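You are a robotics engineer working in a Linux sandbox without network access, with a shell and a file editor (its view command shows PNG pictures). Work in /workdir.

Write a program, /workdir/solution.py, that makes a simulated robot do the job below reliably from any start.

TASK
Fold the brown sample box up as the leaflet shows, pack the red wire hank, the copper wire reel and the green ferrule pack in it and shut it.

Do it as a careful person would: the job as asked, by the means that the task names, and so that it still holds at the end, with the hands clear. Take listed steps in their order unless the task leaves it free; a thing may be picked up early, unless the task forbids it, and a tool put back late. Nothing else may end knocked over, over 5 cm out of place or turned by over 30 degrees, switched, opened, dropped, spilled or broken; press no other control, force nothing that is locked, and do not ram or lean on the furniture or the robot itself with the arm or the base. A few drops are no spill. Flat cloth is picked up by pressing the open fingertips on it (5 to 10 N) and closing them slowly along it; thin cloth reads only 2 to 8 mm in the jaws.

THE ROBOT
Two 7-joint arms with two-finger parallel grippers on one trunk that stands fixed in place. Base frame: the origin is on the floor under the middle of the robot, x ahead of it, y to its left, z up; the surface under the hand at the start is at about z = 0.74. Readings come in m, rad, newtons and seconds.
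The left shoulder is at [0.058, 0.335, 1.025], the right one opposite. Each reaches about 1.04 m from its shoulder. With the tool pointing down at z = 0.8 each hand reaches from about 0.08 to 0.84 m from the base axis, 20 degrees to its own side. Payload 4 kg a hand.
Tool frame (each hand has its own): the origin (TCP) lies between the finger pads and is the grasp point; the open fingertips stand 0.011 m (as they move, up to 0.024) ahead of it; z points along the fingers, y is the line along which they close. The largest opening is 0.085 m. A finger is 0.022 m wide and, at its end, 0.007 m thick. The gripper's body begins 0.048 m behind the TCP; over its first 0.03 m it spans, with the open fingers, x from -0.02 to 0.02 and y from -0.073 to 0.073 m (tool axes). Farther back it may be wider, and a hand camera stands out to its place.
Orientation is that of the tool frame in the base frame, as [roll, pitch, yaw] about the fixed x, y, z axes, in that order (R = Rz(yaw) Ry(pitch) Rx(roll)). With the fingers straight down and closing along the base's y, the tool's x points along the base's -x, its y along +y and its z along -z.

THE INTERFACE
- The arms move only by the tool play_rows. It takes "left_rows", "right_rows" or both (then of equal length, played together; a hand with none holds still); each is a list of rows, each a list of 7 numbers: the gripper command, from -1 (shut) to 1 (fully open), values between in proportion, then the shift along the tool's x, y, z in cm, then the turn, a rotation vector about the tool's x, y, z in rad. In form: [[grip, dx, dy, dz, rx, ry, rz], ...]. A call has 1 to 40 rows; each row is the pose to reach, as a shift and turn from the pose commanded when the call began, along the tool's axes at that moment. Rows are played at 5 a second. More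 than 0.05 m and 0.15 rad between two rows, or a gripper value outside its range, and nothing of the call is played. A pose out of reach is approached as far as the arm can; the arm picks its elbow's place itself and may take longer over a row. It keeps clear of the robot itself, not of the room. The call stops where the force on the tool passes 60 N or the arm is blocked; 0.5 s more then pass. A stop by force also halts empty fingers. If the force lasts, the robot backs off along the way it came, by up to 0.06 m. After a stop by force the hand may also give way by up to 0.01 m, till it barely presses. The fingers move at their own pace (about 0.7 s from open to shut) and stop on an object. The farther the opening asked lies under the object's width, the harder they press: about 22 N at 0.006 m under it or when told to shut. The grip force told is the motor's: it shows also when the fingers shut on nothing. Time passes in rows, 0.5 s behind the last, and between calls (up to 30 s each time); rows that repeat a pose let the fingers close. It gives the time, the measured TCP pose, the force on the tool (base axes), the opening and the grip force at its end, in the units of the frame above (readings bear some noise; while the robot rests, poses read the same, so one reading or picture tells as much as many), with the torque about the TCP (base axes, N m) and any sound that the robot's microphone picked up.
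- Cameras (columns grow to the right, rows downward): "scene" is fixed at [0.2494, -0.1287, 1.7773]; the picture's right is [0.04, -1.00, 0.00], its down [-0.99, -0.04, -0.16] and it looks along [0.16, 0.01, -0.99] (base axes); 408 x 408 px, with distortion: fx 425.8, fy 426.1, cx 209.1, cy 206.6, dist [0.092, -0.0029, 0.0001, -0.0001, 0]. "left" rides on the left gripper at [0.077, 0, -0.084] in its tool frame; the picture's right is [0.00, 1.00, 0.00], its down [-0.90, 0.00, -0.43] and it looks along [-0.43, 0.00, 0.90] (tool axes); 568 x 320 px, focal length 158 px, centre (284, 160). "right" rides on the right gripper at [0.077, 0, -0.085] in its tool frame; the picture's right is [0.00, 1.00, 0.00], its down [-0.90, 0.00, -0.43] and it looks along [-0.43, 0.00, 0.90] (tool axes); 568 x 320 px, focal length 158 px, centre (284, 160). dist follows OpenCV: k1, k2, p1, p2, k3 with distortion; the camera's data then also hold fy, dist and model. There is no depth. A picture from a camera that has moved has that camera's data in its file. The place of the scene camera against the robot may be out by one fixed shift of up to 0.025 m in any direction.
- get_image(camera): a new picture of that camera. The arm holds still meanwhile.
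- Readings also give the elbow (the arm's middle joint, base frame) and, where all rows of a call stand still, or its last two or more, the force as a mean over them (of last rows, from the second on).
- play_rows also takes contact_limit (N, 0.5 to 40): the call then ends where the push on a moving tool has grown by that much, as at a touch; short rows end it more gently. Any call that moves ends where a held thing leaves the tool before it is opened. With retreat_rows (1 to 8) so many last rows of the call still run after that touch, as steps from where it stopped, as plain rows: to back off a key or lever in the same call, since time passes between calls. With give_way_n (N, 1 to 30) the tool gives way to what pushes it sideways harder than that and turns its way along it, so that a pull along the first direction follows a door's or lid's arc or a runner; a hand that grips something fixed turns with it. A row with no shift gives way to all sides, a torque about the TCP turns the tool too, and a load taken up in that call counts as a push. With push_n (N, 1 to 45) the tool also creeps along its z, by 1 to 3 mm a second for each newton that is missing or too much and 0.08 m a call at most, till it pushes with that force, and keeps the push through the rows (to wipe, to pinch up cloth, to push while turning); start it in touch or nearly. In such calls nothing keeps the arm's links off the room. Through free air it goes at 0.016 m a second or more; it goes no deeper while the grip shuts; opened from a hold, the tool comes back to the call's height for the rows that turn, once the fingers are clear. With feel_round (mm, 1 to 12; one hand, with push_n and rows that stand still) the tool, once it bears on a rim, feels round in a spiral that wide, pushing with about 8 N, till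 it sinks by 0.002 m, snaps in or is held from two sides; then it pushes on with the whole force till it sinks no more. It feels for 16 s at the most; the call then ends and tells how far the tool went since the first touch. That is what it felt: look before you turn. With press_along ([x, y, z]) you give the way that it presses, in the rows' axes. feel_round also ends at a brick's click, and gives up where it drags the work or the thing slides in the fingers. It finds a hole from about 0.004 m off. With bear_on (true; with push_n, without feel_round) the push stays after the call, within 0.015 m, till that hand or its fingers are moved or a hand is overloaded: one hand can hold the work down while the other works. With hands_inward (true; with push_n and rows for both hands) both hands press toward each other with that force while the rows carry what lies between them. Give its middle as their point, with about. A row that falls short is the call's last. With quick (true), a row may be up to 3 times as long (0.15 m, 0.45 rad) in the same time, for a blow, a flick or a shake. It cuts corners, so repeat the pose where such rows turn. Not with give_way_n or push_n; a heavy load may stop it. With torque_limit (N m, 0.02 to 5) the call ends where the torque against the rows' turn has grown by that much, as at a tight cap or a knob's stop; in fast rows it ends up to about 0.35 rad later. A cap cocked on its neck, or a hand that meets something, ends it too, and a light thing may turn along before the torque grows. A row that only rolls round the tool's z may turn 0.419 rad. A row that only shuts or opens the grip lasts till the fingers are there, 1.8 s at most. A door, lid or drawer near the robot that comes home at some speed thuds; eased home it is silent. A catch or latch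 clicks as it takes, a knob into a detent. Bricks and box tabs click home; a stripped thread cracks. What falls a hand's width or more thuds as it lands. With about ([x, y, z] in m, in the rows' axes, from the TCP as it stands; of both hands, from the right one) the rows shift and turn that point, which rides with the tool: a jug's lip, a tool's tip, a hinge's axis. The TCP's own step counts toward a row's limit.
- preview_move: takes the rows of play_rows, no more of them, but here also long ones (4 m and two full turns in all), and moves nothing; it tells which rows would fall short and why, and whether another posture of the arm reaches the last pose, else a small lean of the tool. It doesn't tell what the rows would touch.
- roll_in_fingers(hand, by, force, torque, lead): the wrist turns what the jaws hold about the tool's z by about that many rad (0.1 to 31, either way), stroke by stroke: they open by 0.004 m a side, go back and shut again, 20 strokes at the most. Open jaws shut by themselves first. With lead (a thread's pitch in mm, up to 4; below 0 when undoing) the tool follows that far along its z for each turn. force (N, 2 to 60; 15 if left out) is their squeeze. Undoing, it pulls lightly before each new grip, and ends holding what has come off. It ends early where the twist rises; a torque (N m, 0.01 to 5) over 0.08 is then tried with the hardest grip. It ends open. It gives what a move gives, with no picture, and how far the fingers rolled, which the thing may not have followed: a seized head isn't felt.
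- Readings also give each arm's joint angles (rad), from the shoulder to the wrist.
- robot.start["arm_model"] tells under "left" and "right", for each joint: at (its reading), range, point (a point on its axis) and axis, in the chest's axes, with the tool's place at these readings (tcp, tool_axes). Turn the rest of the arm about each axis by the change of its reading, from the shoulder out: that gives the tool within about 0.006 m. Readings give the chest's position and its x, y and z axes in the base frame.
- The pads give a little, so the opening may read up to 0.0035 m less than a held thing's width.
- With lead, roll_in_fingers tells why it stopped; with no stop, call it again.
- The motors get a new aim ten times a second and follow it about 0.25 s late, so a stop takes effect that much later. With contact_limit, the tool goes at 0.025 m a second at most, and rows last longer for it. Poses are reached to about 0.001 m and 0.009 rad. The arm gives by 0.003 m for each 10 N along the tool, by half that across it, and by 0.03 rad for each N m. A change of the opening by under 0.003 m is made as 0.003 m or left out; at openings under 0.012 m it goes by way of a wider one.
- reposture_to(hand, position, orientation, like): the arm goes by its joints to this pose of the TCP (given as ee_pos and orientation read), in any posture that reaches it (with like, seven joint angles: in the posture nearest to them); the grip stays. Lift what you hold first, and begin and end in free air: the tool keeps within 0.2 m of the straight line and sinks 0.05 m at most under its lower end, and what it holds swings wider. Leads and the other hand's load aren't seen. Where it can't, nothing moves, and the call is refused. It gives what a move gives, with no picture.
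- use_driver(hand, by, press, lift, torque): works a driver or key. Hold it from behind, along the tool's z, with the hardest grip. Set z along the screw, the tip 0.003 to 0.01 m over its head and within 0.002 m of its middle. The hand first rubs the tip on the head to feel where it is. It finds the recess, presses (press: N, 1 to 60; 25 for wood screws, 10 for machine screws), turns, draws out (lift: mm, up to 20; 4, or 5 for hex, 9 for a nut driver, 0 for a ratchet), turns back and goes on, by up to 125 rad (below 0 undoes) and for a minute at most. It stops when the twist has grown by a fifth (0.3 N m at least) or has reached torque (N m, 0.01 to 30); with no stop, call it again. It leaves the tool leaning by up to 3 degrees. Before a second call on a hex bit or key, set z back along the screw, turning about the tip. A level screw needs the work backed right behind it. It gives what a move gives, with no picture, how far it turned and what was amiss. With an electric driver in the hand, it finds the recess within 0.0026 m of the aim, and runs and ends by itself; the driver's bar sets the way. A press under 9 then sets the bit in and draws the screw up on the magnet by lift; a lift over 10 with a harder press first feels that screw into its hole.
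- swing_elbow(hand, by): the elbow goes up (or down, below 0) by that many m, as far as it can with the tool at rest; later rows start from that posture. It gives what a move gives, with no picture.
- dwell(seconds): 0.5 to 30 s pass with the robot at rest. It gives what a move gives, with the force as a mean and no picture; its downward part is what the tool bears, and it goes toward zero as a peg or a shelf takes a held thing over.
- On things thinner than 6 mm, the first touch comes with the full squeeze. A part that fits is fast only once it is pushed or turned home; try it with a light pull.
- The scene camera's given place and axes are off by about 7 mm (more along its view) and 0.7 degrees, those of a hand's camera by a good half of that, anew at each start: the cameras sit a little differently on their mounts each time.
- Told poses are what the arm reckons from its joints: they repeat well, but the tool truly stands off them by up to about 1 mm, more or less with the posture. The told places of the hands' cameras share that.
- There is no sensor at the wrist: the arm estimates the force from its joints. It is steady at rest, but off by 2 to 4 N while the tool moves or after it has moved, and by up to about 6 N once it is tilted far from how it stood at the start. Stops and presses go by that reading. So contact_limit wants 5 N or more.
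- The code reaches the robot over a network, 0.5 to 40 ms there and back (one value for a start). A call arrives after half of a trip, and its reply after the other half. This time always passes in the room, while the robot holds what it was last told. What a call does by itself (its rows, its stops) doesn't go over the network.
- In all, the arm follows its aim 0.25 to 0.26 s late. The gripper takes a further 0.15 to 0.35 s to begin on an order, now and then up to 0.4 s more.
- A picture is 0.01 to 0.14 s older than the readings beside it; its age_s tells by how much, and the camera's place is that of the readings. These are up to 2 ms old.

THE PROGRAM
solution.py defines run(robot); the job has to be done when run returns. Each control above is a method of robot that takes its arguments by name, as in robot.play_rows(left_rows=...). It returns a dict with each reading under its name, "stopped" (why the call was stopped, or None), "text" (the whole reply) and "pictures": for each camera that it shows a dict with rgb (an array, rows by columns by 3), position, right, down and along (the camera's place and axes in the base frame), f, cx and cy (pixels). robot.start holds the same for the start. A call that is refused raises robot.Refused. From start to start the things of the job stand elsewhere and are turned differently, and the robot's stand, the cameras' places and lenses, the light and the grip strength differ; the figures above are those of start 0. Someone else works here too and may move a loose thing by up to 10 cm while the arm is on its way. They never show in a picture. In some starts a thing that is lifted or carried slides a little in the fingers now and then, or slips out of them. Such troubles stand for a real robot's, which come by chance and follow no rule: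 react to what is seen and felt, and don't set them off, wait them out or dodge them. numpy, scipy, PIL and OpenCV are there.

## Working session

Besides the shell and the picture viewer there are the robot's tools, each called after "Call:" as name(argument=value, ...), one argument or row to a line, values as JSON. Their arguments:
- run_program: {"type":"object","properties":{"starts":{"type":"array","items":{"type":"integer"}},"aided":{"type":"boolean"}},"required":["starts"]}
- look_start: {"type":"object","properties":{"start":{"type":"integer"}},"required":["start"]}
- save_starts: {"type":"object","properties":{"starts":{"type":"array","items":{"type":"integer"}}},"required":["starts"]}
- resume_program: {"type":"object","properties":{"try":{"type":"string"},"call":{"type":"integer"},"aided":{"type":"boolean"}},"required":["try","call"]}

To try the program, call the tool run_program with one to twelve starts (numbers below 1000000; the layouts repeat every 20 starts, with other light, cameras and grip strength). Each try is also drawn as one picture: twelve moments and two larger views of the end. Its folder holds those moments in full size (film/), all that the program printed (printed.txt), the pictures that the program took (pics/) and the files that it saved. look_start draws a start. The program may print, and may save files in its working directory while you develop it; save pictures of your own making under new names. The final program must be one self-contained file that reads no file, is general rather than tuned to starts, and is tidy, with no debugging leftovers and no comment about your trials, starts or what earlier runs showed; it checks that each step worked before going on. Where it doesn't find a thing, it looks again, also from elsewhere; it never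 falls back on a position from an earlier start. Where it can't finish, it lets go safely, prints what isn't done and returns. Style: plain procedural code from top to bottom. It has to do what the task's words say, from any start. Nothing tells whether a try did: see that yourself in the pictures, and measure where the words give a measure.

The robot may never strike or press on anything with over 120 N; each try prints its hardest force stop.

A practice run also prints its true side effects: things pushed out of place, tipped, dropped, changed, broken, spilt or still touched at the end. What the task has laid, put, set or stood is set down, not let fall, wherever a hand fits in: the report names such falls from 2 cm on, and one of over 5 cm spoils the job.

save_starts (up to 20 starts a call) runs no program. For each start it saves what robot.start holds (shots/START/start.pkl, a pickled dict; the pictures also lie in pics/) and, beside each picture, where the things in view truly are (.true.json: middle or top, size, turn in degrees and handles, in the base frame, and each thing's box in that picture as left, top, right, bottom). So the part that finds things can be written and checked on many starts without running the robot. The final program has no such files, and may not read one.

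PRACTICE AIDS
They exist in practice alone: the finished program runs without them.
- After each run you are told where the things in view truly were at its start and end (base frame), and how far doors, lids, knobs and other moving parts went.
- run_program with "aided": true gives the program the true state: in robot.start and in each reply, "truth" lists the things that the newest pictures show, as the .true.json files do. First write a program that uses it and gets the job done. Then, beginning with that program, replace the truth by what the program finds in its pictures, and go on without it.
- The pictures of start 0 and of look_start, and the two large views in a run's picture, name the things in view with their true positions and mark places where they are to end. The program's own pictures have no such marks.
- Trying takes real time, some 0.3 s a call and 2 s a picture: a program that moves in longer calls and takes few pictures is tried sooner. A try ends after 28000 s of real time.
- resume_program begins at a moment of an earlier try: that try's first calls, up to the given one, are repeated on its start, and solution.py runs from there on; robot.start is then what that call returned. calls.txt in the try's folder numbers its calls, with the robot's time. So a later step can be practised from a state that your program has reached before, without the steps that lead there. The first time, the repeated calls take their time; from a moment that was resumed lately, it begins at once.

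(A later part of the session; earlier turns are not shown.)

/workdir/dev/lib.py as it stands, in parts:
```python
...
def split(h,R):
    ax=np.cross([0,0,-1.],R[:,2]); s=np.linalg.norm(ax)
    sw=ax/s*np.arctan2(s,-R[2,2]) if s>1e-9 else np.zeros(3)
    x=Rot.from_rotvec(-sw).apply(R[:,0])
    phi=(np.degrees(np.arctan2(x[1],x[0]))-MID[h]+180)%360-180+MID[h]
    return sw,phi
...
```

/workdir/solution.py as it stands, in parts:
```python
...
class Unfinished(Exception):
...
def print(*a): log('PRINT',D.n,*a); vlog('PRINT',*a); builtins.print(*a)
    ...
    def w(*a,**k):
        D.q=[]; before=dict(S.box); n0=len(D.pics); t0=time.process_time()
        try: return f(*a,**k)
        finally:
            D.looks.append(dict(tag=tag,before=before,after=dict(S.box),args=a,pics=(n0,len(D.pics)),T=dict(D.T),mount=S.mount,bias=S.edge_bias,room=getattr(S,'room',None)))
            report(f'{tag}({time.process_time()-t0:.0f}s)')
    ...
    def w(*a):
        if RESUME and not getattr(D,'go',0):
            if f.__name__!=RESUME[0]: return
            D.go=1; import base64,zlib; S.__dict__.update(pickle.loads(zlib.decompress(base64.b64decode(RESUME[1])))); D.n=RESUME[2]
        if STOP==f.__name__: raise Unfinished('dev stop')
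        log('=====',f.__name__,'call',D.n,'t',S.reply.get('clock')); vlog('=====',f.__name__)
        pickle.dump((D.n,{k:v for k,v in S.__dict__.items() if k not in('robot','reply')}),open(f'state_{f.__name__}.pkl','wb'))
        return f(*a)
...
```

```bash
cd /workdir; ls -la runs/00[1-6]*/pics | head -50; ls m0.png m1.png v2.png -la; ls dev
```

```text
runs/002_start0/pics:
total 2836
drwxr-xr-x 2 agent agent   4096 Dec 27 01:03 .
drwxr-xr-x 4 agent agent   4096 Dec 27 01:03 ..
-rw-r--r-- 1 agent agent    197 Jan  1  1970 000_left.json
-rw-r--r-- 1 agent agent 282684 Jan  1  1970 000_left.png
-rw-r--r-- 1 agent agent    197 Jan  1  1970 000_right.json
-rw-r--r-- 1 agent agent 243744 Jan  1  1970 000_right.png
-rw-r--r-- 1 agent agent    276 Jan  1  1970 000_scene.json
-rw-r--r-- 1 agent agent 244551 Jan  1  1970 000_scene.png
-rw-r--r-- 1 agent agent    198 Jan  1  1970 002_right.json
-rw-r--r-- 1 agent agent 233582 Jan  1  1970 002_right.png
-rw-r--r-- 1 agent agent    198 Jan  1  1970 004_right.json
-rw-r--r-- 1 agent agent 225139 Jan  1  1970 004_right.png
-rw-r--r-- 1 agent agent    195 Jan  1  1970 006_right.json
-rw-r--r-- 1 agent agent 239231 Jan  1  1970 006_right.png
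-rw-r--r-- 1 agent agent    197 Jan  1  1970 009_right.json
-rw-r--r-- 1 agent agent 231783 Jan  1  1970 009_right.png
-rw-r--r-- 1 agent agent    197 Jan  1  1970 011_right.json
-rw-r--r-- 1 agent agent 240400 Jan  1  1970 011_right.png
-rw-r--r-- 1 agent agent    197 Jan  1  1970 013_right.json
-rw-r--r-- 1 agent agent 228987 Jan  1  1970 013_right.png
-rw-r--r-- 1 agent agent    196 Jan  1  1970 016_right.json
-rw-r--r-- 1 agent agent 226368 Jan  1  1970 016_right.png
-rw-r--r-- 1 agent agent    195 Jan  1  1970 018_right.json
-rw-r--r-- 1 agent agent 210824 Jan  1  1970 018_right.png
-rw-r--r-- 1 agent agent    196 Jan  1  1970 020_right.json
-rw-r--r-- 1 agent agent 214906 Jan  1  1970 020_right.png

runs/003_start10/pics:
total 3836
drwxr-xr-x 2 agent agent   4096 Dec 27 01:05 .
drwxr-xr-x 4 agent agent   4096 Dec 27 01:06 ..
-rw-r--r-- 1 agent agent    194 Jan  1  1970 000_left.json
-rw-r--r-- 1 agent agent 258557 Jan  1  1970 000_left.png
-rw-r--r-- 1 agent agent    197 Jan  1  1970 000_right.json
-rw-r--r-- 1 agent agent 267460 Jan  1  1970 000_right.png
-rw-r--r-- 1 agent agent    275 Jan  1  1970 000_scene.json
-rw-r--r-- 1 agent agent 284774 Jan  1  1970 000_scene.png
-rw-r--r-- 1 agent agent    198 Jan  1  1970 017_left.json
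-rw-r--r-- 1 agent agent 250415 Jan  1  1970 017_left.png
-rw-r--r-- 1 agent agent    199 Jan  1  1970 018_right.json
-rw-r--r-- 1 agent agent 243573 Jan  1  1970 018_right.png
-rw-r--r-- 1 agent agent    199 Jan  1  1970 020_left.json
-rw-r--r-- 1 agent agent 249796 Jan  1  1970 020_left.png
-rw-r--r-- 1 agent agent    200 Jan  1  1970 022_left.json
-rw-r--r-- 1 agent agent 249074 Jan  1  1970 022_left.png
-rw-r--r-- 1 agent agent    199 Jan  1  1970 024_left.json
-rw-r--r-- 1 agent agent 249361 Jan  1  1970 024_left.png
-rw-r--r-- 1 agent agent    199 Jan  1  1970 027_left.json
-rw-r--r-- 1 agent agent 3043389 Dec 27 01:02 m0.png
-rw-r--r-- 1 agent agent 2023982 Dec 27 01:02 m1.png
-rw-r--r-- 1 agent agent 2012353 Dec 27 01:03 v2.png
e1.py
e10.py
e11.py
e12.py
e13.py
e14.py
e2.py
e20.py
e3.py
e4.py
e5.py
e6.py
e7.py
e8.py
e9.py
kin.py
lib.py
like.py
steps.py
vis.py
wrap.py
```

Call:
run_program(
  starts=[41,22,24,26,28,29],
  aided=true,
)

```text
start 41: the program ran to its end; ended at 803 s after 406 calls; force stops 0; side effects: none; picture: runs/045_start41/film.png
truly, at the start (base frame, m): brown sample box middle [0.432, -0.232, 0.741], turned -154.0 degrees; red wire hank middle [0.536, 0.187, 0.749], turned -108.0 degrees; brown sample box inside top [0.433, -0.233, 0.743], turned -154.0 degrees; copper wire reel middle [0.384, 0.072, 0.75], turned 21.0 degrees; green ferrule pack middle [0.582, 0.019, 0.75], turned 175.0 degrees; brown sample box left back ear middle [0.578, -0.286, 0.741], turned to 0.0 degrees (shut 90.0, open 0.0); brown sample box back wall middle [0.481, -0.334, 0.741], turned to -0.0 degrees (shut 90.0, open 0.0); brown sample box left side middle [0.529, -0.185, 0.741], turned to -0.0 degrees (shut 90.0, open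 0.0); brown sample box left lid wing middle [0.617, -0.392, 0.741], turned to 0.0 degrees (shut 90.0, open 0.0); brown sample box lid middle [0.528, -0.431, 0.741], turned to 0.0 degrees (shut 90.0, open 0.0); brown sample box right back ear middle [0.383, -0.38, 0.741], turned to 0.0 degrees (shut 90.0, open 0.0); brown sample box right side middle [0.334, -0.278, 0.741], turned to -0.0 degrees (shut 90.0, open 0.0); brown sample box left front ear middle [0.481, -0.083, 0.741], turned to -0.0 degrees (shut 90.0, open 0.0); brown sample box front wall middle [0.383, -0.129, 0.741], turned to -0.0 degrees (shut 90.0, open 0.0); brown sample box right lid wing middle [0.441, -0.476, 0.741], turned to 0.0 degrees (shut 90.0, open 0.0); leaflet middle [0.799, -0.314, 0.873], turned -108.0 degrees
truly, at the end (base frame, m): brown sample box wall top middle [0.435, 0.017, 0.795], turned to 89.6 degrees (shut 90.0, open 0.0); brown sample box lid middle [0.436, -0.074, 0.794], turned to 92.4 degrees (shut 90.0, open 0.0); brown sample box lid flap middle [0.435, 0.009, 0.772], turned to 87.3 degrees (shut 90.0, open 0.0); brown sample box front wall middle [0.435, 0.02, 0.768], turned to 89.5 degrees (shut 90.0, open 0.0); brown sample box inner wall middle [0.435, 0.013, 0.768], turned to 89.7 degrees (shut 90.0, open 0.0); brown sample box back wall middle [0.437, -0.154, 0.768], turned to 87.6 degrees (shut 90.0, open 0.0); brown sample box left side middle [0.517, -0.066, 0.768], turned to 89.7 degrees (shut 90.0, open 0.0); brown sample box right side middle [0.354, -0.067, 0.768], turned to 90.0 degrees (shut 90.0, open 0.0); leaflet middle [0.799, -0.314, 0.873], turned -108.0 degrees
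truly, parts that move: brown sample box left back ear turns from 90 (shut) to 0 (open) degrees: 0 at the start, -40.8 to 159.1 on the way, 89.7 at the end; brown sample box back wall turns from 90 (shut) to 0 (open) degrees: -0 at the start, -0.2 to 90.5 on the way, 87.6 at the end; brown sample box left side turns from 90 (shut) to 0 (open) degrees: -0 at the start, -0 to 150.1 on the way, 89.7 at the end; brown sample box left lid wing turns from 90 (shut) to 0 (open) degrees: 0 at the start, 0 to 156 on the way, 92.4 at the end; brown sample box lid turns from 90 (shut) to 0 (open) degrees: 0 at the start, -0.7 to 92.4 on the way, 92.4 at the end; brown sample box right back ear turns from 90 (shut) to 0 (open) degrees: 0 at the start, -64.4 to 155.4 on the way, 89.8 at the end; brown sample box right side turns from 90 (shut) to 0 (open) degrees: -0 at the start, -0 to 156.6 on the way, 90 at the end; brown sample box left front ear turns from 90 (shut) to 0 (open) degrees: -0 at the start, -40.9 to 155.4 on the way, 89.6 at the end
The box is folded, packed and shut.

start 22: the program ran to its end; ended at 835 s after 425 calls; force stops 0; side effects: none; picture: runs/045_start22/film.png
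truly, at the start (base frame, m): brown sample box middle [0.397, -0.123, 0.741], turned 167.0 degrees; red wire hank middle [0.341, 0.248, 0.749], turned -125.0 degrees; brown sample box inside top [0.396, -0.125, 0.743], turned 167.0 degrees; copper wire reel middle [0.562, 0.245, 0.75], turned -82.0 degrees; green ferrule pack middle [0.432, 0.335, 0.75], turned 104.0 degrees; brown sample box left side middle [0.502, -0.147, 0.741], turned to -0.0 degrees (shut 90.0, open 0.0); brown sample box front wall middle [0.422, -0.013, 0.741], turned to -0.0 degrees (shut 90.0, open 0.0); brown sample box left front ear middle [0.527, -0.038, 0.741], turned to -0.0 degrees (shut 90.0, open 0.0); brown sample box wall top middle [0.428, 0.016, 0.741], turned to -0.0 degrees (shut 90.0, open 0.0); brown sample box inner wall middle [0.435, 0.045, 0.741], turned to -0.0 degrees (shut 90.0, open 0.0); brown sample box right side middle [0.291, -0.099, 0.741], turned to -0.0 degrees (shut 90.0, open 0.0); brown sample box back wall middle [0.371, -0.234, 0.741], turned to -0.0 degrees (shut 90.0, open 0.0); brown sample box right front ear middle [0.316, 0.011, 0.741], turned to -0.0 degrees (shut 90.0, open 0.0); brown sample box left back ear middle [0.477, -0.257, 0.741], turned to 0.0 degrees (shut 90.0, open 0.0); brown sample box right back ear middle [0.266, -0.209, 0.741], turned to 0.0 degrees (shut 90.0, open 0.0); leaflet middle [0.767, -0.045, 0.873], turned -90.0 degrees
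truly, at the end (base frame, m): brown sample box wall top middle [0.427, 0.011, 0.795], turned to 88.6 degrees (shut 90.0, open 0.0); brown sample box lid middle [0.422, -0.08, 0.794], turned to 92.4 degrees (shut 90.0, open 0.0); brown sample box lid flap middle [0.427, 0.003, 0.772], turned to 87.3 degrees (shut 90.0, open 0.0); brown sample box front wall middle [0.427, 0.014, 0.768], turned to 89.5 degrees (shut 90.0, open 0.0); brown sample box inner wall middle [0.427, 0.007, 0.769], turned to 90.7 degrees (shut 90.0, open 0.0); brown sample box right lid wing middle [0.346, -0.071, 0.774], turned to 92.9 degrees (shut 90.0, open 0.0); brown sample box back wall middle [0.417, -0.16, 0.768], turned to 87.6 degrees (shut 90.0, open 0.0); brown sample box left side middle [0.503, -0.078, 0.768], turned to 89.9 degrees (shut 90.0, open 0.0); brown sample box right side middle [0.341, -0.067, 0.768], turned to 89.8 degrees (shut 90.0, open 0.0); leaflet middle [0.767, -0.045, 0.873], turned -90.0 degrees
truly, parts that move: brown sample box left side turns from 90 (shut) to 0 (open) degrees: -0 at the start, -0 to 157.9 on the way, 89.9 at the end; brown sample box front wall turns from 90 (shut) to 0 (open) degrees: -0 at the start, -0.1 to 91 on the way, 89.5 at the end; brown sample box left front ear turns from 90 (shut) to 0 (open) degrees: -0 at the start, -68.5 to 158.1 on the way, 89.6 at the end; brown sample box wall top turns from 90 (shut) to 0 (open) degrees: -0 at the start, -0 to 96.9 on the way, 88.6 at the end; brown sample box inner wall turns from 90 (shut) to 0 (open) degrees: -0 at the start, -0 to 109 on the way, 90.7 at the end; brown sample box right side turns from 90 (shut) to 0 (open) degrees: -0 at the start, -0 to 154.3 on the way, 89.8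 at the end; brown sample box back wall turns from 90 (shut) to 0 (open) degrees: -0 at the start, -0.2 to 90.5 on the way, 87.6 at the end; brown sample box right front ear turns from 90 (shut) to 0 (open) degrees: -0 at the start, -56.8 to 158 on the way, 89.6 at the end
Trying again: the flap's edge slips off the finger
Trying again: the green ferrule pack is not in the fingers
The box is folded, packed and shut.

start 24: the program ran to its end; ended at 817 s after 405 calls; force stops 0; side effects: none; picture: runs/045_start24/film.png
truly, at the start (base frame, m): brown sample box middle [0.45, -0.236, 0.741], turned 176.0 degrees; red wire hank middle [0.601, 0.062, 0.749], turned 7.0 degrees; brown sample box inside top [0.45, -0.237, 0.743], turned 176.0 degrees; copper wire reel middle [0.476, 0.065, 0.75], turned 85.0 degrees; green ferrule pack middle [0.355, 0.107, 0.75], turned 133.0 degrees; brown sample box left side middle [0.558, -0.244, 0.741], turned to -0.0 degrees (shut 90.0, open 0.0); brown sample box back wall middle [0.441, -0.349, 0.741], turned to -0.0 degrees (shut 90.0, open 0.0); brown sample box left back ear middle [0.549, -0.356, 0.741], turned to 0.0 degrees (shut 90.0, open 0.0); brown sample box front wall middle [0.458, -0.123, 0.741], turned to -0.0 degrees (shut 90.0, open 0.0); brown sample box right side middle [0.342, -0.227, 0.741], turned to -0.0 degrees (shut 90.0, open 0.0); brown sample box left front ear middle [0.566, -0.131, 0.741], turned to -0.0 degrees (shut 90.0, open 0.0); brown sample box wall top middle [0.461, -0.093, 0.741], turned to -0.0 degrees (shut 90.0, open 0.0); brown sample box right back ear middle [0.334, -0.34, 0.741], turned to 0.0 degrees (shut 90.0, open 0.0); brown sample box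 right front ear middle [0.351, -0.115, 0.741], turned to -0.0 degrees (shut 90.0, open 0.0); brown sample box inner wall middle [0.463, -0.063, 0.741], turned to -0.0 degrees (shut 90.0, open 0.0); brown sample box lid middle [0.433, -0.456, 0.741], turned to 0.0 degrees (shut 90.0, open 0.0)
truly, at the end (base frame, m): brown sample box wall top middle [0.439, 0.015, 0.795], turned to 89.4 degrees (shut 90.0, open 0.0); brown sample box lid middle [0.438, -0.075, 0.794], turned to 92.4 degrees (shut 90.0, open 0.0); brown sample box lid flap middle [0.439, 0.007, 0.772], turned to 87.3 degrees (shut 90.0, open 0.0); brown sample box front wall middle [0.439, 0.019, 0.768], turned to 89.5 degrees (shut 90.0, open 0.0); brown sample box inner wall middle [0.439, 0.011, 0.768], turned to 89.8 degrees (shut 90.0, open 0.0); brown sample box back wall middle [0.438, -0.156, 0.768], turned to 87.6 degrees (shut 90.0, open 0.0); brown sample box right lid wing middle [0.363, -0.071, 0.774], turned to 94.2 degrees (shut 90.0, open 0.0); brown sample box left side middle [0.52, -0.069, 0.768], turned to 89.8 degrees (shut 90.0, open 0.0); brown sample box right side middle [0.357, -0.068, 0.768], turned to 89.9 degrees (shut 90.0, open 0.0); leaflet middle [0.785, -0.171, 0.873], turned -91.0 degrees
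truly, parts that move: brown sample box left side turns from 90 (shut) to 0 (open) degrees: -0 at the start, -0 to 152.9 on the way, 89.8 at the end; brown sample box back wall turns from 90 (shut) to 0 (open) degrees: -0 at the start, -0.2 to 90.5 on the way, 87.6 at the end; brown sample box left back ear turns from 90 (shut) to 0 (open) degrees: 0 at the start, -51.3 to 157.1 on the way, 89.5 at the end; brown sample box front wall turns from 90 (shut) to 0 (open) degrees: -0 at the start, -0.1 to 90.8 on the way, 89.5 at the end; brown sample box right side turns from 90 (shut) to 0 (open) degrees: -0 at the start, -0 to 157.1 on the way, 89.9 at the end; brown sample box left front ear turns from 90 (shut) to 0 (open) degrees: -0 at the start, -51.4 to 158.6 on the way, 89.6 at the end; brown sample box wall top turns from 90 (shut) to 0 (open) degrees: -0 at the start, -0.3 to 97.1 on the way, 89.4 at the end; brown sample box right back ear turns from 90 (shut) to 0 (open) degrees: 0 at the start, -65.8 to 156.7 on the way, 89.5 at the end
The box is folded, packed and shut.

start 26: the program ran to its end; ended at 848 s after 424 calls; force stops 0; side effects: none; picture: runs/045_start26/film.png
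truly, at the start (base frame, m): brown sample box middle [0.389, -0.13, 0.741], turned 166.0 degrees; red wire hank middle [0.436, 0.182, 0.749], turned 72.0 degrees; brown sample box inside top [0.389, -0.132, 0.743], turned 166.0 degrees; copper wire reel middle [0.633, 0.008, 0.75], turned 76.0 degrees; green ferrule pack middle [0.314, 0.123, 0.75], turned 12.0 degrees; brown sample box left back ear middle [0.467, -0.265, 0.741], turned to 0.0 degrees (shut 90.0, open 0.0); brown sample box left side middle [0.494, -0.156, 0.741], turned to -0.0 degrees (shut 90.0, open 0.0); leaflet middle [0.721, -0.267, 0.873], turned -76.0 degrees; brown sample box back wall middle [0.362, -0.24, 0.741], turned to -0.0 degrees (shut 90.0, open 0.0); brown sample box left lid wing middle [0.43, -0.372, 0.741], turned to 0.0 degrees (shut 90.0, open 0.0); brown sample box inner wall middle [0.431, 0.038, 0.741], turned to -0.0 degrees (shut 90.0, open 0.0); brown sample box lid middle [0.336, -0.345, 0.741], turned to 0.0 degrees (shut 90.0, open 0.0); brown sample box left front ear middle [0.521, -0.047, 0.741], turned to -0.0 degrees (shut 90.0, open 0.0); brown sample box wall top middle [0.423, 0.009, 0.741], turned to -0.0 degrees (shut 90.0, open 0.0); brown sample box front wall middle [0.416, -0.02, 0.741], turned to -0.0 degrees (shut 90.0, open 0.0); brown sample box right back ear middle [0.257, -0.213, 0.741], turned to 0.0 degrees (shut 90.0, open 0.0)
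truly, at the end (base frame, m): brown sample box wall top middle [0.401, 0.076, 0.795], turned to 90.0 degrees (shut 90.0, open 0.0); brown sample box lid middle [0.4, -0.014, 0.794], turned to 92.4 degrees (shut 90.0, open 0.0); brown sample box lid flap middle [0.401, 0.068, 0.772], turned to 87.3 degrees (shut 90.0, open 0.0); brown sample box front wall middle [0.401, 0.08, 0.768], turned to 89.5 degrees (shut 90.0, open 0.0); brown sample box inner wall middle [0.401, 0.073, 0.768], turned to 89.2 degrees (shut 90.0, open 0.0); brown sample box back wall middle [0.399, -0.095, 0.768], turned to 87.6 degrees (shut 90.0, open 0.0); brown sample box right lid wing middle [0.325, -0.01, 0.774], turned to 94.1 degrees (shut 90.0, open 0.0); brown sample box left side middle [0.482, -0.008, 0.768], turned to 89.9 degrees (shut 90.0, open 0.0); brown sample box right side middle [0.319, -0.006, 0.768], turned to 89.9 degrees (shut 90.0, open 0.0); leaflet middle [0.721, -0.267, 0.873], turned -76.0 degrees
truly, parts that move: brown sample box left back ear turns from 90 (shut) to 0 (open) degrees: 0 at the start, -64.6 to 155.9 on the way, 89.6 at the end; brown sample box left side turns from 90 (shut) to 0 (open) degrees: -0 at the start, -0 to 156.8 on the way, 89.9 at the end; brown sample box back wall turns from 90 (shut) to 0 (open) degrees: -0 at the start, -0.2 to 90.6 on the way, 87.6 at the end; brown sample box left lid wing turns from 90 (shut) to 0 (open) degrees: 0 at the start, 0 to 161.5 on the way, 95.8 at the end; brown sample box inner wall turns from 90 (shut) to 0 (open) degrees: -0 at the start, -0 to 106.3 on the way, 89.2 at the end; brown sample box lid turns from 90 (shut) to 0 (open) degrees: 0 at the start, -0.7 to 92.5 on the way, 92.4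 at the end; brown sample box left front ear turns from 90 (shut) to 0 (open) degrees: -0 at the start, -64.6 to 158.5 on the way, 89.6 at the end; brown sample box wall top turns from 90 (shut) to 0 (open) degrees: -0 at the start, -0 to 97 on the way, 90 at the end
Trying again: the red wire hank is not in the fingers
Trying again: stopped in row 10 (left hand): the held thing left the tool; the commanded pose is now the measured one
The box is folded, packed and shut.

start 28: the program ran to its end; ended at 927 s after 488 calls; force stops 0; side effects: none; picture: runs/045_start28/film.png
truly, at the start (base frame, m): brown sample box middle [0.485, -0.161, 0.741], turned -171.0 degrees; red wire hank middle [0.555, 0.08, 0.749], turned 102.0 degrees; brown sample box inside top [0.486, -0.163, 0.743], turned -171.0 degrees; copper wire reel middle [0.572, 0.196, 0.75], turned 42.0 degrees; green ferrule pack middle [0.439, 0.112, 0.75], turned -161.0 degrees; brown sample box back wall middle [0.503, -0.273, 0.741], turned to -0.0 degrees (shut 90.0, open 0.0); brown sample box lid middle [0.521, -0.38, 0.741], turned to 0.0 degrees (shut 90.0, open 0.0); brown sample box right back ear middle [0.397, -0.29, 0.741], turned to 0.0 degrees (shut 90.0, open 0.0); brown sample box inner wall middle [0.458, 0.009, 0.741], turned to -0.0 degrees (shut 90.0, open 0.0); brown sample box left back ear middle [0.61, -0.255, 0.741], turned to 0.0 degrees (shut 90.0, open 0.0); brown sample box right lid wing middle [0.425, -0.399, 0.741], turned to 0.0 degrees (shut 90.0, open 0.0); brown sample box left lid wing middle [0.617, -0.367, 0.741], turned to 0.0 degrees (shut 90.0, open 0.0); brown sample box wall top middle [0.462, -0.02, 0.741], turned to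 -0.0 degrees (shut 90.0, open 0.0); brown sample box left front ear middle [0.574, -0.033, 0.741], turned to -0.0 degrees (shut 90.0, open 0.0); brown sample box right side middle [0.378, -0.178, 0.741], turned to -0.0 degrees (shut 90.0, open 0.0); brown sample box left side middle [0.592, -0.144, 0.741], turned to -0.0 degrees (shut 90.0, open 0.0)
truly, at the end (base frame, m): brown sample box middle [0.437, -0.072, 0.741], turned 180.0 degrees; red wire hank middle [0.438, -0.119, 0.752], turned 179.0 degrees; brown sample box inside top [0.437, -0.074, 0.743], turned 180.0 degrees; copper wire reel middle [0.401, -0.055, 0.753], turned 44.0 degrees; green ferrule pack middle [0.46, 0.064, 0.75], turned -172.0 degrees; brown sample box lid flap middle [0.436, -0.335, 0.884], turned to 62.9 degrees (shut 90.0, open 0.0); brown sample box wall top middle [0.437, 0.012, 0.795], turned to 85.9 degrees (shut 90.0, open 0.0); brown sample box right side middle [0.355, -0.072, 0.768], turned to 89.9 degrees (shut 90.0, open 0.0); brown sample box right back ear middle [0.384, -0.154, 0.768], turned to 91.9 degrees (shut 90.0, open 0.0); brown sample box inner wall middle [0.437, 0.008, 0.769], turned to 93.3 degrees (shut 90.0, open 0.0); brown sample box front wall middle [0.437, 0.015, 0.768], turned to 89.5 degrees (shut 90.0, open 0.0); brown sample box left lid wing middle [0.511, -0.262, 0.836], turned to 94.8 degrees (shut 90.0, open 0.0); brown sample box right lid wing middle [0.36, -0.261, 0.836], turned to 91.6 degrees (shut 90.0, open 0.0); brown sample box lid middle [0.436, -0.27, 0.817], turned to -0.9 degrees (shut 90.0, open 0.0); brown sample box left side middle [0.518, -0.072, 0.768], turned to 89.9 degrees (shut 90.0, open 0.0); brown sample box left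 back ear middle [0.489, -0.154, 0.768], turned to 92.7 degrees (shut 90.0, open 0.0)
truly, parts that move: brown sample box back wall turns from 90 (shut) to 0 (open) degrees: -0 at the start, -0.2 to 84.8 on the way, 34.5 at the end; brown sample box lid turns from 90 (shut) to 0 (open) degrees: 0 at the start, -0.9 to 2 on the way, -0.9 at the end; brown sample box right back ear turns from 90 (shut) to 0 (open) degrees: 0 at the start, -61.1 to 155.8 on the way, 91.9 at the end; brown sample box inner wall turns from 90 (shut) to 0 (open) degrees: -0 at the start, -0 to 108.6 on the way, 93.3 at the end; brown sample box left back ear turns from 90 (shut) to 0 (open) degrees: 0 at the start, -68 to 157.3 on the way, 92.7 at the end; brown sample box right lid wing turns from 90 (shut) to 0 (open) degrees: 0 at the start, 0 to 154.7 on the way, 91.6 at the end; brown sample box left lid wing turns from 90 (shut) to 0 (open) degrees: 0 at the start, 0 to 159.7 on the way, 94.8 at the end; brown sample box wall top turns from 90 (shut) to 0 (open) degrees: -0 at the start, -0 to 95.1 on the way, 85.9 at the end
Trying again: stopped in row 18 (left hand): the held thing left the tool; the commanded pose is now the measured one
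Trying again: a finger came down on something beside the green ferrule pack
Trying again: a finger came down on something beside the green ferrule pack
Trying again: a finger came down on something beside the green ferrule pack
Trying again: a finger came down on something beside the green ferrule pack
Trying again: a finger came down on something beside the green ferrule pack
Trying again: a finger came down on something beside the green ferrule pack
Trying again: a finger came down on something beside the green ferrule pack
Trying again: a finger came down on something beside the green ferrule pack
Trying again: a finger came down on something beside the green ferrule pack
Not done: packing the three things, and the steps after it.

start 29: the program ran to its end; ended at 794 s after 391 calls; force stops 0; side effects: none; picture: runs/045_start29/film.png
truly, at the start (base frame, m): brown sample box middle [0.425, -0.169, 0.741], turned -158.0 degrees; red wire hank middle [0.664, 0.032, 0.749], turned -90.0 degrees; brown sample box inside top [0.425, -0.171, 0.743], turned -158.0 degrees; copper wire reel middle [0.51, 0.098, 0.75], turned 94.0 degrees; green ferrule pack middle [0.389, 0.187, 0.75], turned 75.0 degrees; brown sample box left back ear middle [0.567, -0.233, 0.741], turned to 0.0 degrees (shut 90.0, open 0.0); brown sample box left side middle [0.525, -0.129, 0.741], turned to -0.0 degrees (shut 90.0, open 0.0); brown sample box back wall middle [0.467, -0.274, 0.741], turned to -0.0 degrees (shut 90.0, open 0.0); brown sample box left lid wing middle [0.599, -0.341, 0.741], turned to 0.0 degrees (shut 90.0, open 0.0); brown sample box lid middle [0.508, -0.374, 0.741], turned to 0.0 degrees (shut 90.0, open 0.0); brown sample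 box right back ear middle [0.367, -0.314, 0.741], turned to 0.0 degrees (shut 90.0, open 0.0); brown sample box left front ear middle [0.483, -0.024, 0.741], turned to -0.0 degrees (shut 90.0, open 0.0); brown sample box right side middle [0.324, -0.21, 0.741], turned to -0.0 degrees (shut 90.0, open 0.0); brown sample box front wall middle [0.382, -0.064, 0.741], turned to -0.0 degrees (shut 90.0, open 0.0); brown sample box wall top middle [0.371, -0.036, 0.741], turned to -0.0 degrees (shut 90.0, open 0.0); brown sample box right lid wing middle [0.418, -0.414, 0.741], turned to 0.0 degrees (shut 90.0, open 0.0)
truly, at the end (base frame, m): brown sample box wall top middle [0.436, 0.017, 0.795], turned to 89.0 degrees (shut 90.0, open 0.0); brown sample box lid middle [0.438, -0.074, 0.794], turned to 92.4 degrees (shut 90.0, open 0.0); brown sample box lid flap middle [0.436, 0.008, 0.772], turned to 87.4 degrees (shut 90.0, open 0.0); brown sample box front wall middle [0.436, 0.02, 0.768], turned to 89.5 degrees (shut 90.0, open 0.0); brown sample box inner wall middle [0.436, 0.013, 0.768], turned to 90.2 degrees (shut 90.0, open 0.0); brown sample box right lid wing middle [0.362, -0.072, 0.774], turned to 93.0 degrees (shut 90.0, open 0.0); brown sample box back wall middle [0.439, -0.155, 0.768], turned to 87.7 degrees (shut 90.0, open 0.0); brown sample box left side middle [0.519, -0.066, 0.768], turned to 89.9 degrees (shut 90.0, open 0.0); brown sample box right side middle [0.356, -0.068, 0.768], turned to 89.9 degrees (shut 90.0, open 0.0); leaflet middle [0.805, -0.283, 0.873], turned -73.0 degrees
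truly, parts that move: brown sample box left back ear turns from 90 (shut) to 0 (open) degrees: 0 at the start, -59.2 to 155.6 on the way, 90.3 at the end; brown sample box left side turns from 90 (shut) to 0 (open) degrees: -0 at the start, -0 to 155.2 on the way, 89.9 at the end; brown sample box back wall turns from 90 (shut) to 0 (open) degrees: -0 at the start, -0.2 to 90.5 on the way, 87.7 at the end; brown sample box left lid wing turns from 90 (shut) to 0 (open) degrees: 0 at the start, 0 to 159.4 on the way, 94.4 at the end; brown sample box lid turns from 90 (shut) to 0 (open) degrees: 0 at the start, -0.6 to 92.4 on the way, 92.4 at the end; brown sample box right back ear turns from 90 (shut) to 0 (open) degrees: 0 at the start, -52.4 to 159.1 on the way, 90.5 at the end; brown sample box left front ear turns from 90 (shut) to 0 (open) degrees: -0 at the start, -59.3 to 158.5 on the way, 89.6 at the end; brown sample box right side turns from 90 (shut) to 0 (open) degrees: -0 at the start, -0 to 153.1 on the way, 89.9 at the end
The box is folded, packed and shut.
```

```bash
cd /workdir; ./ls_ 045
```

```text
## 045_start22
   earings survey(9s) n=15 q=[0.43, 0.86] box [ 395.6 -125.3 167.2] err [-0.6 -0.4 0. ]
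   lid PRINT 226 Trying again: the flap's edge slips off the finger
   things PRINT 361 Trying again: the green ferrule pack is not in the fingers
   things look(1s) n=368 q=[0.99, 0.98] box [422.3 -74.4 176.3] err [ 0.4 -0.9 -0.3] greerr[-2. 60.]
  looks [1, 3, 4, 1, 4, 1, 4, 1] first s+91 s-93 e++93 e-+92 e+-93 e--93 w+93 w-94 flap73 back36
   END 425 w-=94 w+=93 flap=87 red[-2,46,12] cop[36,-19,13] gre[-33,-22,13]
## 045_start24
   lid look(1s) n=253 q=[1.0, 1.0] box [437.7 -67.3 179.9] err [ 1.9 0.6 -0.1] w+=96/94
   back_wall look(1s) n=317 q=[0.99, 0.99] box [439.9 -70.3 179.4] err [2.1 0.1 0. ] back=38/36 flap=49/62
   things look(1s) n=332 q=[0.98, 0.98] box [439.8 -70.3 179.3] err [2. 0.1 0. ] lid=-3/-0
   things look(1s) n=350 q=[0.98, 0.98] box [439.4 -70.5 179.3] err [ 1.6 -0.1 0. ] greerr[ 4. -4.]
   things look(1s) n=368 q=[0.98, 0.98] box [439.8 -70.3 179.3] err [2. 0.1 0. ]
  looks [1, 7, 4, 1, 3, 1, 3, 1] first s+92 s-89 e++93 e-+93 e+-92 e--94 w+94 w-94 flap76 back36
   END 405 w+=94 w-=94 flap=87 red[1,45,12] cop[38,-18,13] gre[-33,-21,13]
## 045_start26
   sides PRINT 21 Trying again: the red wire hank is not in the fingers
   sides look(1s) n=28 q=[0.99, 0.98] box [ 388.9 -131.9 166.2] err [ 0.3 -0.3 0.3] rederr[-86. 14.]
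   things TEXT 326 carry:776 stopped in row 10 (left hand): the held thing left the tool; the commanded pose is now the measured one
   things PRINT 326 Trying again: stopped in row 10 (left hand): the held thing left the tool; the commanded pose is now the measured one
   things look(1s) n=351 q=[0.99, 0.99] box [400.8 -9.9 179.5] err [ 0.7 -0.5 0.1] back=41/37 lid=-5/-0 rederr[-1. -5.]
  looks [1, 7, 4, 1, 3, 1, 4, 1] first s+93 s-92 e++94 e-+93 e+-93 e--94 w+94 w-96 flap74 back37
   END 424 w-=96 w+=94 flap=87 red[-2,47,12] cop[36,-18,13] gre[-34,-22,13]
## 045_start28
   sides look(1s) n=31 q=[1.0, 1.0] box [ 484.7 -163.5 189.4] err [-0.8 -0.6 0.2] greerr[ 2. -10.]
   sides look(1s) n=70 q=[1.0, 1.0] box [431.1 -66.3 181.1] err [-1.8 1.1 2.2]
   back_wall look(1s) n=304 q=[0.99, 0.99] box [436.9 -66.1 181.3] err [ 0. -0.2 -0. ] back=32/36 lid=6/-0 flap=48/63 greerr[ 1. -14.]
   things look(1s) n=321 q=[0.98, 0.99] box [436.3 -66. 181.5] err [-0.6 -0.1 0.1] greerr[ 0. -14.]
   things look(1s) n=339 q=[0.99, 0.99] box [436.8 -65.9 181.4] err [-0.1 -0. 0. ] greerr[ 0. -14.]
   things TEXT 352 carry:776 stopped in row 18 (left hand): the held thing left the tool; the commanded pose is now the measured one
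   things PRINT 352 Trying again: stopped in row 18 (left hand): the held thing left the tool; the commanded pose is now the measured one
   things PRINT 367 Trying again: a finger came down on something beside the green ferrule pack
   things PRINT 381 Trying again: a finger came down on something beside the green ferrule pack
   things PRINT 395 Trying again: a finger came down on something beside the green ferrule pack
   things PRINT 409 Trying again: a finger came down on something beside the green ferrule pack
   things PRINT 423 Trying again: a finger came down on something beside the green ferrule pack
   things PRINT 437 Trying again: a finger came down on something beside the green ferrule pack
   things PRINT 451 Trying again: a finger came down on something beside the green ferrule pack
   things PRINT 465 Trying again: a finger came down on something beside the green ferrule pack
   things PRINT 479 Trying again: a finger came down on something beside the green ferrule pack
   things PRINT 487 Not done: packing the three things, and the steps after it.
  looks [1, 6, 4, 1, 3, 1, 12] first s+91 s-92 e++92 e-+93 e+-94 e--93 w+92 w-95 flap74 back36
   END 488 back=34 lid=-1 e-+=93 w-=95 inner=93 flap=63 top=86 red[-2,45,12] cop[35,-19,13] gre[-24,-138,10]
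## 045_start29
   front_wall look(2s) n=215 q=[1.0, 1.0] box [435.7 -66.8 182.4] err [ 1. -1.7 0. ] front=90/90 top=97/89 inner=93/90 e+-=94/90 e--=93/90
   lid look(1s) n=284 q=[0.99, 0.99] box [438.1 -68.6 181.1] err [ 0.7 -1.9 -0.1] flap=75/73
   things look(1s) n=318 q=[0.99, 1.0] box [438.5 -69.2 181. ] err [ 1.1 -1.5 -0.1] rederr[-1. -5.]
  looks [1, 6, 4, 1, 3, 1, 3, 1] first s+90 s-91 e++94 e-+92 e+-93 e--94 w+93 w-95 flap73 back36
   END 391 w-=94 w+=93 flap=87 red[0,45,12] cop[36,-18,13] gre[-35,-22,13]
## 045_start41
  looks [1, 7, 4, 1, 3, 1, 3, 1] first s+92 s-88 e++92 e-+94 e+-94 e--92 w+91 w-93 flap76 back37
   END 406 flap=87 red[-2,45,12] cop[35,-19,13] gre[-32,-22,13]
```

```bash
cd /workdir; ./vb 045_28 340 368 "take_pic\|rise:"; echo; ./vb 045_26 318 345 "take_pic\|rise:"; grep -n "close\|carried" runs/045_start2[68]/log.txt | cut -c1-170 | head -24
```

```text
340 pictures_from:397 l [60.3 -9.8 149.6] F[-1.6 -0.2 2.] w85.1 
343 make_way_for:713 r [46.2 353.1 289.7] F[-1. -2. 0.1] w85.1 
344 pictures_from:397 l [-12.9 -300.7 115.] F[-2.6 -0.6 2.] w85.1 
346 pictures_from:397 l [-11. -314.5 115.3] F[-2.4 -0.1 -1.3] w85.1 
348 pick_up:740 l [-10.6 -313.6 72.5] F[-0.9 0.4 -0.6] w60.5 
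349 pick_up:741 l [-11. -313.2 4.7] F[-1.3 1.1 0.3] w60.5 
350 pick_up:744 l [-11. -313.1 3.4] F[-1.8 -0.7 0.] w39.2 
351 carry:775 l [-11.4 -313.7 37.6] F[-1.3 -0.1 -1.7] w39.2 
352 carry:776 l [-25.9 -101.6 72.8] F[-0.9 -0.1 0.4] w15.7 stopped in row 18 (left hand): the held thing left the tool
353 back_off:373 l [-25.7 -101.8 14.9] F[0.4 -1.9 0.5] w0.0 stopped in row 15 (left hand): the force on the tool changed by as much as was asked
354 back_off:377 l [-25.8 -101.4 75.2] F[-0.5 -0.5 0.] w0.0 
355 back_off:377 r [45.8 353.1 349.9] F[-1.7 -1. -1.2] w85.1 
357 pictures_from:397 l [-0.5 -99.3 289.1] F[-1.7 -1.3 -0.8] w85.1 r [0.2 199.7 289.3] F[-0.9 -1. 0.8] w85.1 
360 pictures_from:397 l [60.4 -10. 149.2] F[0.7 -0. 1.] w85.1 
363 make_way_for:713 r [42.3 350.3 289.9] F[-1.4 -2.5 -0.2] w85.1 
364 pictures_from:397 l [-24.9 -132.7 114.4] F[-0.9 -0.6 -0.6] w85.1 
366 pick_up:740 l [-23.6 -131.7 71.5] F[-0.9 0.2 0.2] w60.5 
367 pick_up:741 l [-23. -131.2 47.] F[0.1 -1.3 2.1] w60.5 stopped in row 7 (left hand): the force on the tool changed by as much as was asked
368 back_off:377 l [-23.7 -131.5 106.9] F[0.1 -0. 1.2] w60.5 

318 make_way_for:713 r [-1.8 411.3 289.9] F[0.2 -2.6 1.2] w85.3 
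319 pictures_from:397 l [-21.2 -261. 167.2] F[-2.7 0.2 0.4] w84.8 
320 pictures_from:397 l [-31.4 -329.2 115.5] F[-1.1 1.5 0.7] w84.8 
322 pick_up:740 l [-32.4 -328.9 72.2] F[-2.2 0.1 0.4] w58.7 
323 pick_up:741 l [-32.1 -329. 4.2] F[-0.8 -0.7 0.9] w58.7 
324 pick_up:744 l [-32.5 -329.3 3.3] F[-1.5 -0. -0.4] w38.7 
325 carry:775 l [-33. -329. 37.3] F[-1.1 -0.2 -0.6] w38.7 
326 carry:776 l [-21.1 -190.5 52.3] F[-1.5 -0.7 -0.3] w0.0 stopped in row 10 (left hand): the held thing left the tool
327 back_off:377 l [-20.8 -190.8 113.2] F[-1.7 0.4 -0.9] w0.0 
328 back_off:377 r [-1. 410.5 350.2] F[0.2 -1.9 -0.4] w85.3 
330 pictures_from:397 l [-2.6 -108.4 282.1] F[-1.3 0.5 -1.2] w76.7 r [-0.7 220.6 295.5] F[-1.1 -1.6 1.1] w85.3 
331 pictures_from:397 l [-0.2 -98.9 288.5] F[-2.1 0.3 0.] w84.8 r [-0.2 200.5 289.7] F[-1.4 -1.9 1.1] w85.3 
334 pictures_from:397 l [59.7 -9.6 148.6] F[-0.7 0.1 0.2] w84.8 
337 make_way_for:713 r [-4.2 411.3 289.9] F[0.4 -1.8 1.3] w85.3 
338 pictures_from:397 l [-24. -229.6 113.8] F[-0.8 -0.8 1.4] w84.8 
340 pick_up:740 l [-22.6 -229.1 71.2] F[-2.5 -0.6 0.9] w58.7 
341 pick_up:741 l [-23.2 -229.6 3.7] F[-1.1 1.3 1.5] w58.7 
342 pick_up:744 l [-22.6 -229.1 1.9] F[-1.7 0.9 0.7] w38.7 
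343 carry:775 l [-22.9 -229.5 36.3] F[0.3 0.4 -0.8] w38.7 
344 carry:776 l [-0.1 44.5 73.6] F[-1.7 -0.7 -0.8] w38.7 
345 carry:778 l [-0.8 44.3 4.9] F[-0.8 -0.6 0.8] w38.7 stopped in row 19 (left hand): the force on the tool changed by as much as was asked
runs/045_start26/log.txt:4:  close red left [436.6 182.5  72.2] (array([0.6, 0.5]), 0)
runs/045_start26/log.txt:7:  close red left [523.2 169.   60.3] (array([ 0.2, -0. ]), 0)
runs/045_start26/log.txt:8:  carried red (436, 320) (array([ 1., -1.,  9.]), 60.0)
runs/045_start26/log.txt:10:  close gre left [314.  122.2  12.5] (array([ 0. , -0.8]), 1)
runs/045_start26/log.txt:11:  carried gre (548, 236) (array([ 1.,  1., 10.]), 13.0)
runs/045_start26/log.txt:32:  close red left [437.2 319.7  60.7] (array([0.2, 0.7]), 1)
runs/045_start26/log.txt:36:  close red left [426.7 219.8  92.3] (array([-0.3,  0.8]), -1)
runs/045_start26/log.txt:37:  carried red (401, -54) (array([ 1.4, -0.5, 12. ]), 179.0)
runs/045_start26/log.txt:39:  close cop left [633.2   7.    0. ] (array([ 0.2, -1. ]), -76)
runs/045_start26/log.txt:40:  carried cop (365, 9) (array([-0. , -0.4, 13. ]), 75.0)
runs/045_start26/log.txt:42:  close gre left [547.9 235.5  12.5] (array([-1.1, -1.5]), 0)
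runs/045_start26/log.txt:43:  carried gre (433, 12) (array([ 1.7,  0.9, 13. ]), 0.0)
runs/045_start28/log.txt:4:  close red left [554.8  81.3 103.2] (array([-0.2,  1.3]), 1)
runs/045_start28/log.txt:5:  carried red (676, 236) (array([ 0., -1.,  9.]), 102.0)
runs/045_start28/log.txt:7:  close gre left [437.1 111.   19.8] (array([-1.9, -1. ]), 1)
runs/045_start28/log.txt:8:  carried gre (440, 248) (array([ 2.,  1., 10.]), -160.0)
runs/045_start28/log.txt:29:  close red left [675.7 235.5 102.5] (array([-0.3,  0.5]), 1)
runs/045_start28/log.txt:30:  carried red (438, -110) (array([ 1.1, -0.9, 12. ]), -179.0)
runs/045_start28/log.txt:32:  close cop left [571.  195.8   0. ] (array([-1. , -0.2]), -42)
runs/045_start28/log.txt:33:  carried cop (400, -48) (array([ 0.2, -0.1, 13. ]), 46.0)
runs/045_start28/log.txt:35:  close gre left [440.1 247.7  20.3] (array([-1.9, -1.3]), 0)
runs/045_start28/log.txt:39:  close gre left [458.3  63.2   9.1] (array([-1.7, -0.8]), 1)
runs/045_start28/log.txt:42:  close gre left [457.8  63.6   8.7] (array([-2.2, -0.4]), 1)
runs/045_start28/log.txt:45:  close gre left [458.   63.4   9.1] (array([-2. , -0.6]), 1)
```

```bash
cd /workdir; ./vb 045_22 205 232 "take_pic\|rise:"
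```

```text
205 press:342 r [0.3 275.5 7.6] F[1.3 -1. 16.3] w0.0 
206 press:342 r [0.2 275.5 7.2] F[0.8 -0.2 30.3] w0.0 
207 press:342 r [0.2 275.6 7.3] F[1.4 0.3 35.] w0.0 
208 press:342 r [0.2 275.6 7.3] F[-1.2 -0.8 32.2] w0.0 
209 pry_up:910 l [95.4 212.5 2.7] F[-0.4 -1.1 2.4] w60.7 
210 pry_up:911 l [88.4 214.3 4.4] F[1.5 -1.1 5.] w61.1 r [0.3 275.5 7.3] F[-8.9 -2.4 30.1] w0.0 
211 pry_up:914 l [83.3 214.1 4.2] F[1.5 -0.4 6.2] w61.4 r [0.3 275.5 7.5] F[-13.4 -2.9 28.9] w0.0 
212 pry_up:915 l [64.3 212.9 34.1] F[-0.5 -0.5 0.3] w60.3 
213 pry_up:919 l [99.4 212.6 7.2] F[-1.2 0.5 1.] w60.3 
214 lift:348 r [1.9 275.6 27.3] F[-1.6 -0.3 0.7] w0.0 
215 press:336 r [1. 276.1 14.1] F[-2.3 -0.7 1.] w0.0 
216 press:339 r [0.5 275.6 8.] F[-2.3 -0.4 4.3] w0.0 
217 press:342 r [0.4 275.5 7.6] F[-0.4 -0. 16.3] w0.0 
218 press:342 r [0.3 275.5 7.4] F[0.9 -1.1 30.2] w0.0 
219 press:342 r [0.4 275.5 7.4] F[-1.6 -0.8 32.3] w0.0 
220 press:342 r [0.3 275.5 7.4] F[-1.4 -0.8 34.6] w0.0 
221 pry_up:910 l [96.2 213.1 4.5] F[1. 0.1 3.9] w61.1 
222 pry_up:911 l [85.9 213.2 4.6] F[1. 0.9 3.6] w60.7 r [0.4 275.5 7.4] F[-9. -2.8 32.9] w0.0 
223 pry_up:914 l [76.8 212.9 4.6] F[1. 1.8 2.8] w61.1 r [0.8 275.7 7.3] F[-13.1 -3.4 31.8] w0.0 
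224 pry_up:915 l [61.5 212.5 31.] F[-0.6 -0. 0.3] w60.3 
225 pry_up:919 l [99.2 212.2 6.6] F[-1.4 0.1 1.1] w60.3 
226 lift:348 r [1.3 276.2 27.1] F[-3.2 -1.2 1.] w0.0 
227 back_off:377 l [103.5 211.7 66.] F[-0.5 -0.6 0.7] w60.3 
228 back_off:377 r [3.2 306. 78.5] F[-1.4 -2. 0.7] w0.0 
230 pictures_from:397 l [-0.4 -99.1 190.8] F[-0.3 1.4 0.9] w85.1 r [-0.5 200. 191.] F[-1.4 -1.6 0.1] w85.1 
```

```bash
cd /workdir; ./vb 045_22 168 204 "take_pic\|rise:\|press"; echo; ./vb 045_22 231 250 "take_pic\|rise:\|press"; grep -h "pry_up" runs/04[25]_*/verbose.txt | grep -c . ; grep -A1 "hand: finger(length + 7, -5)" src/e_fold.py; for r in runs/04[125]_*; do echo $r $(grep "pry_up" $r/verbose.txt | grep "as much as" | sed 's/.*pry_up[^ ]* . \[ *[-0-9.]* *[-0-9.]* *\([-0-9.]*\) *\].*/\1/' | tr '\n' ' '); done
```

```text
169 seat_tabs:1077 
170 lift:348 l [0.1 -87.2 115.3] F[-1.1 -0.1 0.6] w0.0 
171 lift:348 r [-1.1 37.8 124.6] F[-2.3 -1.8 -1.] w0.0 
173 pictures_from:397 l [0.1 -101.3 190.2] F[-0.7 0.4 0.3] w85.1 r [0.2 199.5 190.6] F[-0.5 -0.9 -0.4] w85.1 
176 crease:931 l [99.4 212. 92.2] F[-1.6 -0.6 1.] w60.3 r [-0.1 276. 90.] F[-1.2 -1.7 1.2] w0.0 
177 pry_up:897 l [99.2 212.1 12.2] F[-0.8 -0. 0.9] w60.3 
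178 pry_up:898 l [99.4 212.9 1.8] F[-0.7 0.1 4.5] w60.7 
185 pry_up:910 l [94.6 211.4 2.] F[-2. 0.2 1.1] w60.3 
186 pry_up:911 l [90.5 212.6 2.6] F[4. -2.2 1.7] w61.4 r [-0. 275.6 7.4] F[-10.8 -4.2 33.2] w0.0 
187 pry_up:914 l [76.4 211.4 4.2] F[-1.9 -0.5 5.1] w60.7 r [0. 275.3 7.5] F[-12.2 -3.7 32.9] w0.0 
188 pry_up:915 l [62.6 212.1 31.8] F[-1.3 0.4 0.8] w60.3 
189 pry_up:919 l [100.1 212. 6.4] F[-1.5 -0. 0.9] w60.3 
190 lift:348 r [1.1 274.9 27.2] F[-1.3 -1. 1.5] w0.0 
197 pry_up:910 l [95. 212.6 2.2] F[-1.3 0.7 1.2] w60.3 
198 pry_up:911 l [87.2 213.2 4.4] F[0.4 -0.1 4.9] w61.1 r [0.6 276.1 7.5] F[-9.5 -3.1 32.6] w0.0 
199 pry_up:914 l [75. 212.7 4.5] F[0.2 -0.6 5.4] w61.1 r [0.5 276.1 7.4] F[-11. -2.5 32.1] w0.0 
200 pry_up:915 l [60.5 211.9 29.2] F[-1.8 0.1 1.6] w60.3 
201 pry_up:919 l [100.2 212.3 6.4] F[-0.6 -0.3 1.2] w60.3 
202 lift:348 r [0.9 275.7 27.4] F[-1.9 -1. -0.2] w0.0 

233 crease:931 l [98.7 213. 92.2] F[-1.5 0.1 0.9] w60.3 r [0.3 275.6 89.8] F[-1.9 -1. 0.1] w0.0 
234 pry_up:897 l [98.9 212.8 10.4] F[-0.5 -0.4 0.5] w59.9 
235 pry_up:898 l [98.5 213.3 2.2] F[0.1 -0.3 1.2] w60.3 stopped in row 7 (left hand): the force on the tool changed by as much as was asked
242 pry_up:910 l [95. 213.4 1.9] F[0.7 -0.1 2.6] w60.3 
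243 pry_up:911 l [90.7 213.4 1.7] F[7. -2.1 3.9] w61.4 r [0.5 276. 7.4] F[-11.5 -3.2 33.] w0.0 
244 pry_up:914 l [89.8 213.4 1.3] F[14.9 -3. 4.7] w63.3 r [0.6 276. 7.2] F[-14.8 -2.5 32.2] w0.0 
245 pry_up:915 l [74. 213.7 34.3] F[14.6 -6.6 10.8] w64.0 w+=48
246 pry_up:918 l [85.7 213.3 18.] F[11.9 -4.1 6.5] w63.3 w+=22
247 pry_up:919 l [99.3 213.5 5.2] F[-0.8 -0.9 1.3] w60.3 
248 crease:943 l [18.4 214.5 16.9] F[0.1 1.6 5.5] w60.7 w+=156
249 crease:945 
250 crease:946 l [66.2 213.5 110.2] F[-1.1 0.6 1.6] w60.3 w+=93
1070
runs/041_start0 2. 1.9 2.6 3. 1.9 2.4
runs/042_start21 2.3 1.9 1.6 1.4 1.8 2.3
runs/042_start23 2.2 1.8 1.8 2.2 2.1
runs/042_start25 2.2 2.6 2.7 2.2 2.
runs/042_start27 2.5 1.5 2.4 2.3
runs/042_start34 2.5 2.2 2. 1.9 2.8
runs/042_start39 2.3 2.1 2.3 1.8 2.4
runs/045_start22 2. 1.9 2.2 1.9
runs/045_start24 2.2 2.1 1.9 2.2 2.
runs/045_start26 2.2 2.3 2.4 2.3 2.2
runs/045_start28 2.1 1.2 2. 2.3
runs/045_start29 2.3 2.1 2.1 2.4
runs/045_start41 2.2 2.1 2.2
```

```bash
cd /workdir; cat > t6.py <<'E'
import glob,re,sys
for r in sorted(glob.glob('/workdir/runs/'+sys.argv[1]+'_*')):
    src=open(r+'/solution.py').read().split('\n'); out=[]
    for l in open(r+'/verbose.txt'):
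        m=re.match(r'\d+ \S+ pry_up:(\d+)<(\w+)\S* ([lr]) \[(.*?)\] F\[(.*?)\]',l)
        if not m: continue
        s=src[int(m[1])-1]
        hs=re.findall(r'([lr]) \[(.*?)\] F\[(.*?)\] w([\d.]+)',l); h=[x for x in hs if float(x[3])>30]
        if not h: continue
        z=float(h[0][1].split()[2]); F=[float(x) for x in h[0][2].split()]
        if 'length + 7, -5' in s: out.append(f'\n   {h[0][0]} touch {z} {F[2]:.0f}{"" if "as much" in l else "!"}:')
        elif 'length + 2' in s: out.append(f'[{z} {F[2]:.0f}')
        elif 'for k in (2, 4, 5)' in s or 'out * 2' in s: out.append(f'{z} {max(abs(F[0]),abs(F[1])):.0f}/{F[2]:.0f}')
        elif '1.5, 3, 5' in s: out.append(f'F{max(abs(F[0]),abs(F[1])):.0f}]')
    t=' '.join(out); print(r[-12:], *[x for x in t.split('\n') if x.count('[')>1 or len(sys.argv)>2],sep='\n')
E
python3 t6.py '04[125]'; python3 t6.py 041 all
```

```text
s/041_start0
/042_start21
/042_start23
/042_start25
/042_start27
   r touch 1.4 5!: [2.3 1 3.4 11/1 4.3 14/-1 F1] [2.3 4 2.7 7/2 7.8 17/4 F7] 
/042_start34
/042_start39
/045_start22
   l touch 1.8 4!: [2.0 1 2.6 4/2 4.2 2/5 F1] [2.2 1 4.4 0/5 4.5 1/5 F2] [2.7 2 4.4 2/5 4.2 2/6 F0] [4.5 4 4.6 1/4 4.6 2/3 F1] 
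/045_start24
/045_start26
/045_start28
/045_start29
/045_start41
s/041_start0

   r touch 2.0 3: [2.2 5 1.8 8/6 1.7 14/6 F14] 
   r touch 1.9 3: [2.1 5 2.3 9/2 3.7 11/0 F10] 
   l touch 2.6 2: [2.4 5 2.2 8/4 2.0 11/5 F8] 
   l touch 3.0 2: [2.7 4 2.6 5/3 1.9 14/4 F15] 
   r touch 1.9 3: [2.2 4 2.5 10/-0 3.6 12/2 F7] 
   r touch 2.4 2: [2.4 4 2.3 8/1 2.3 18/1 F11]
```

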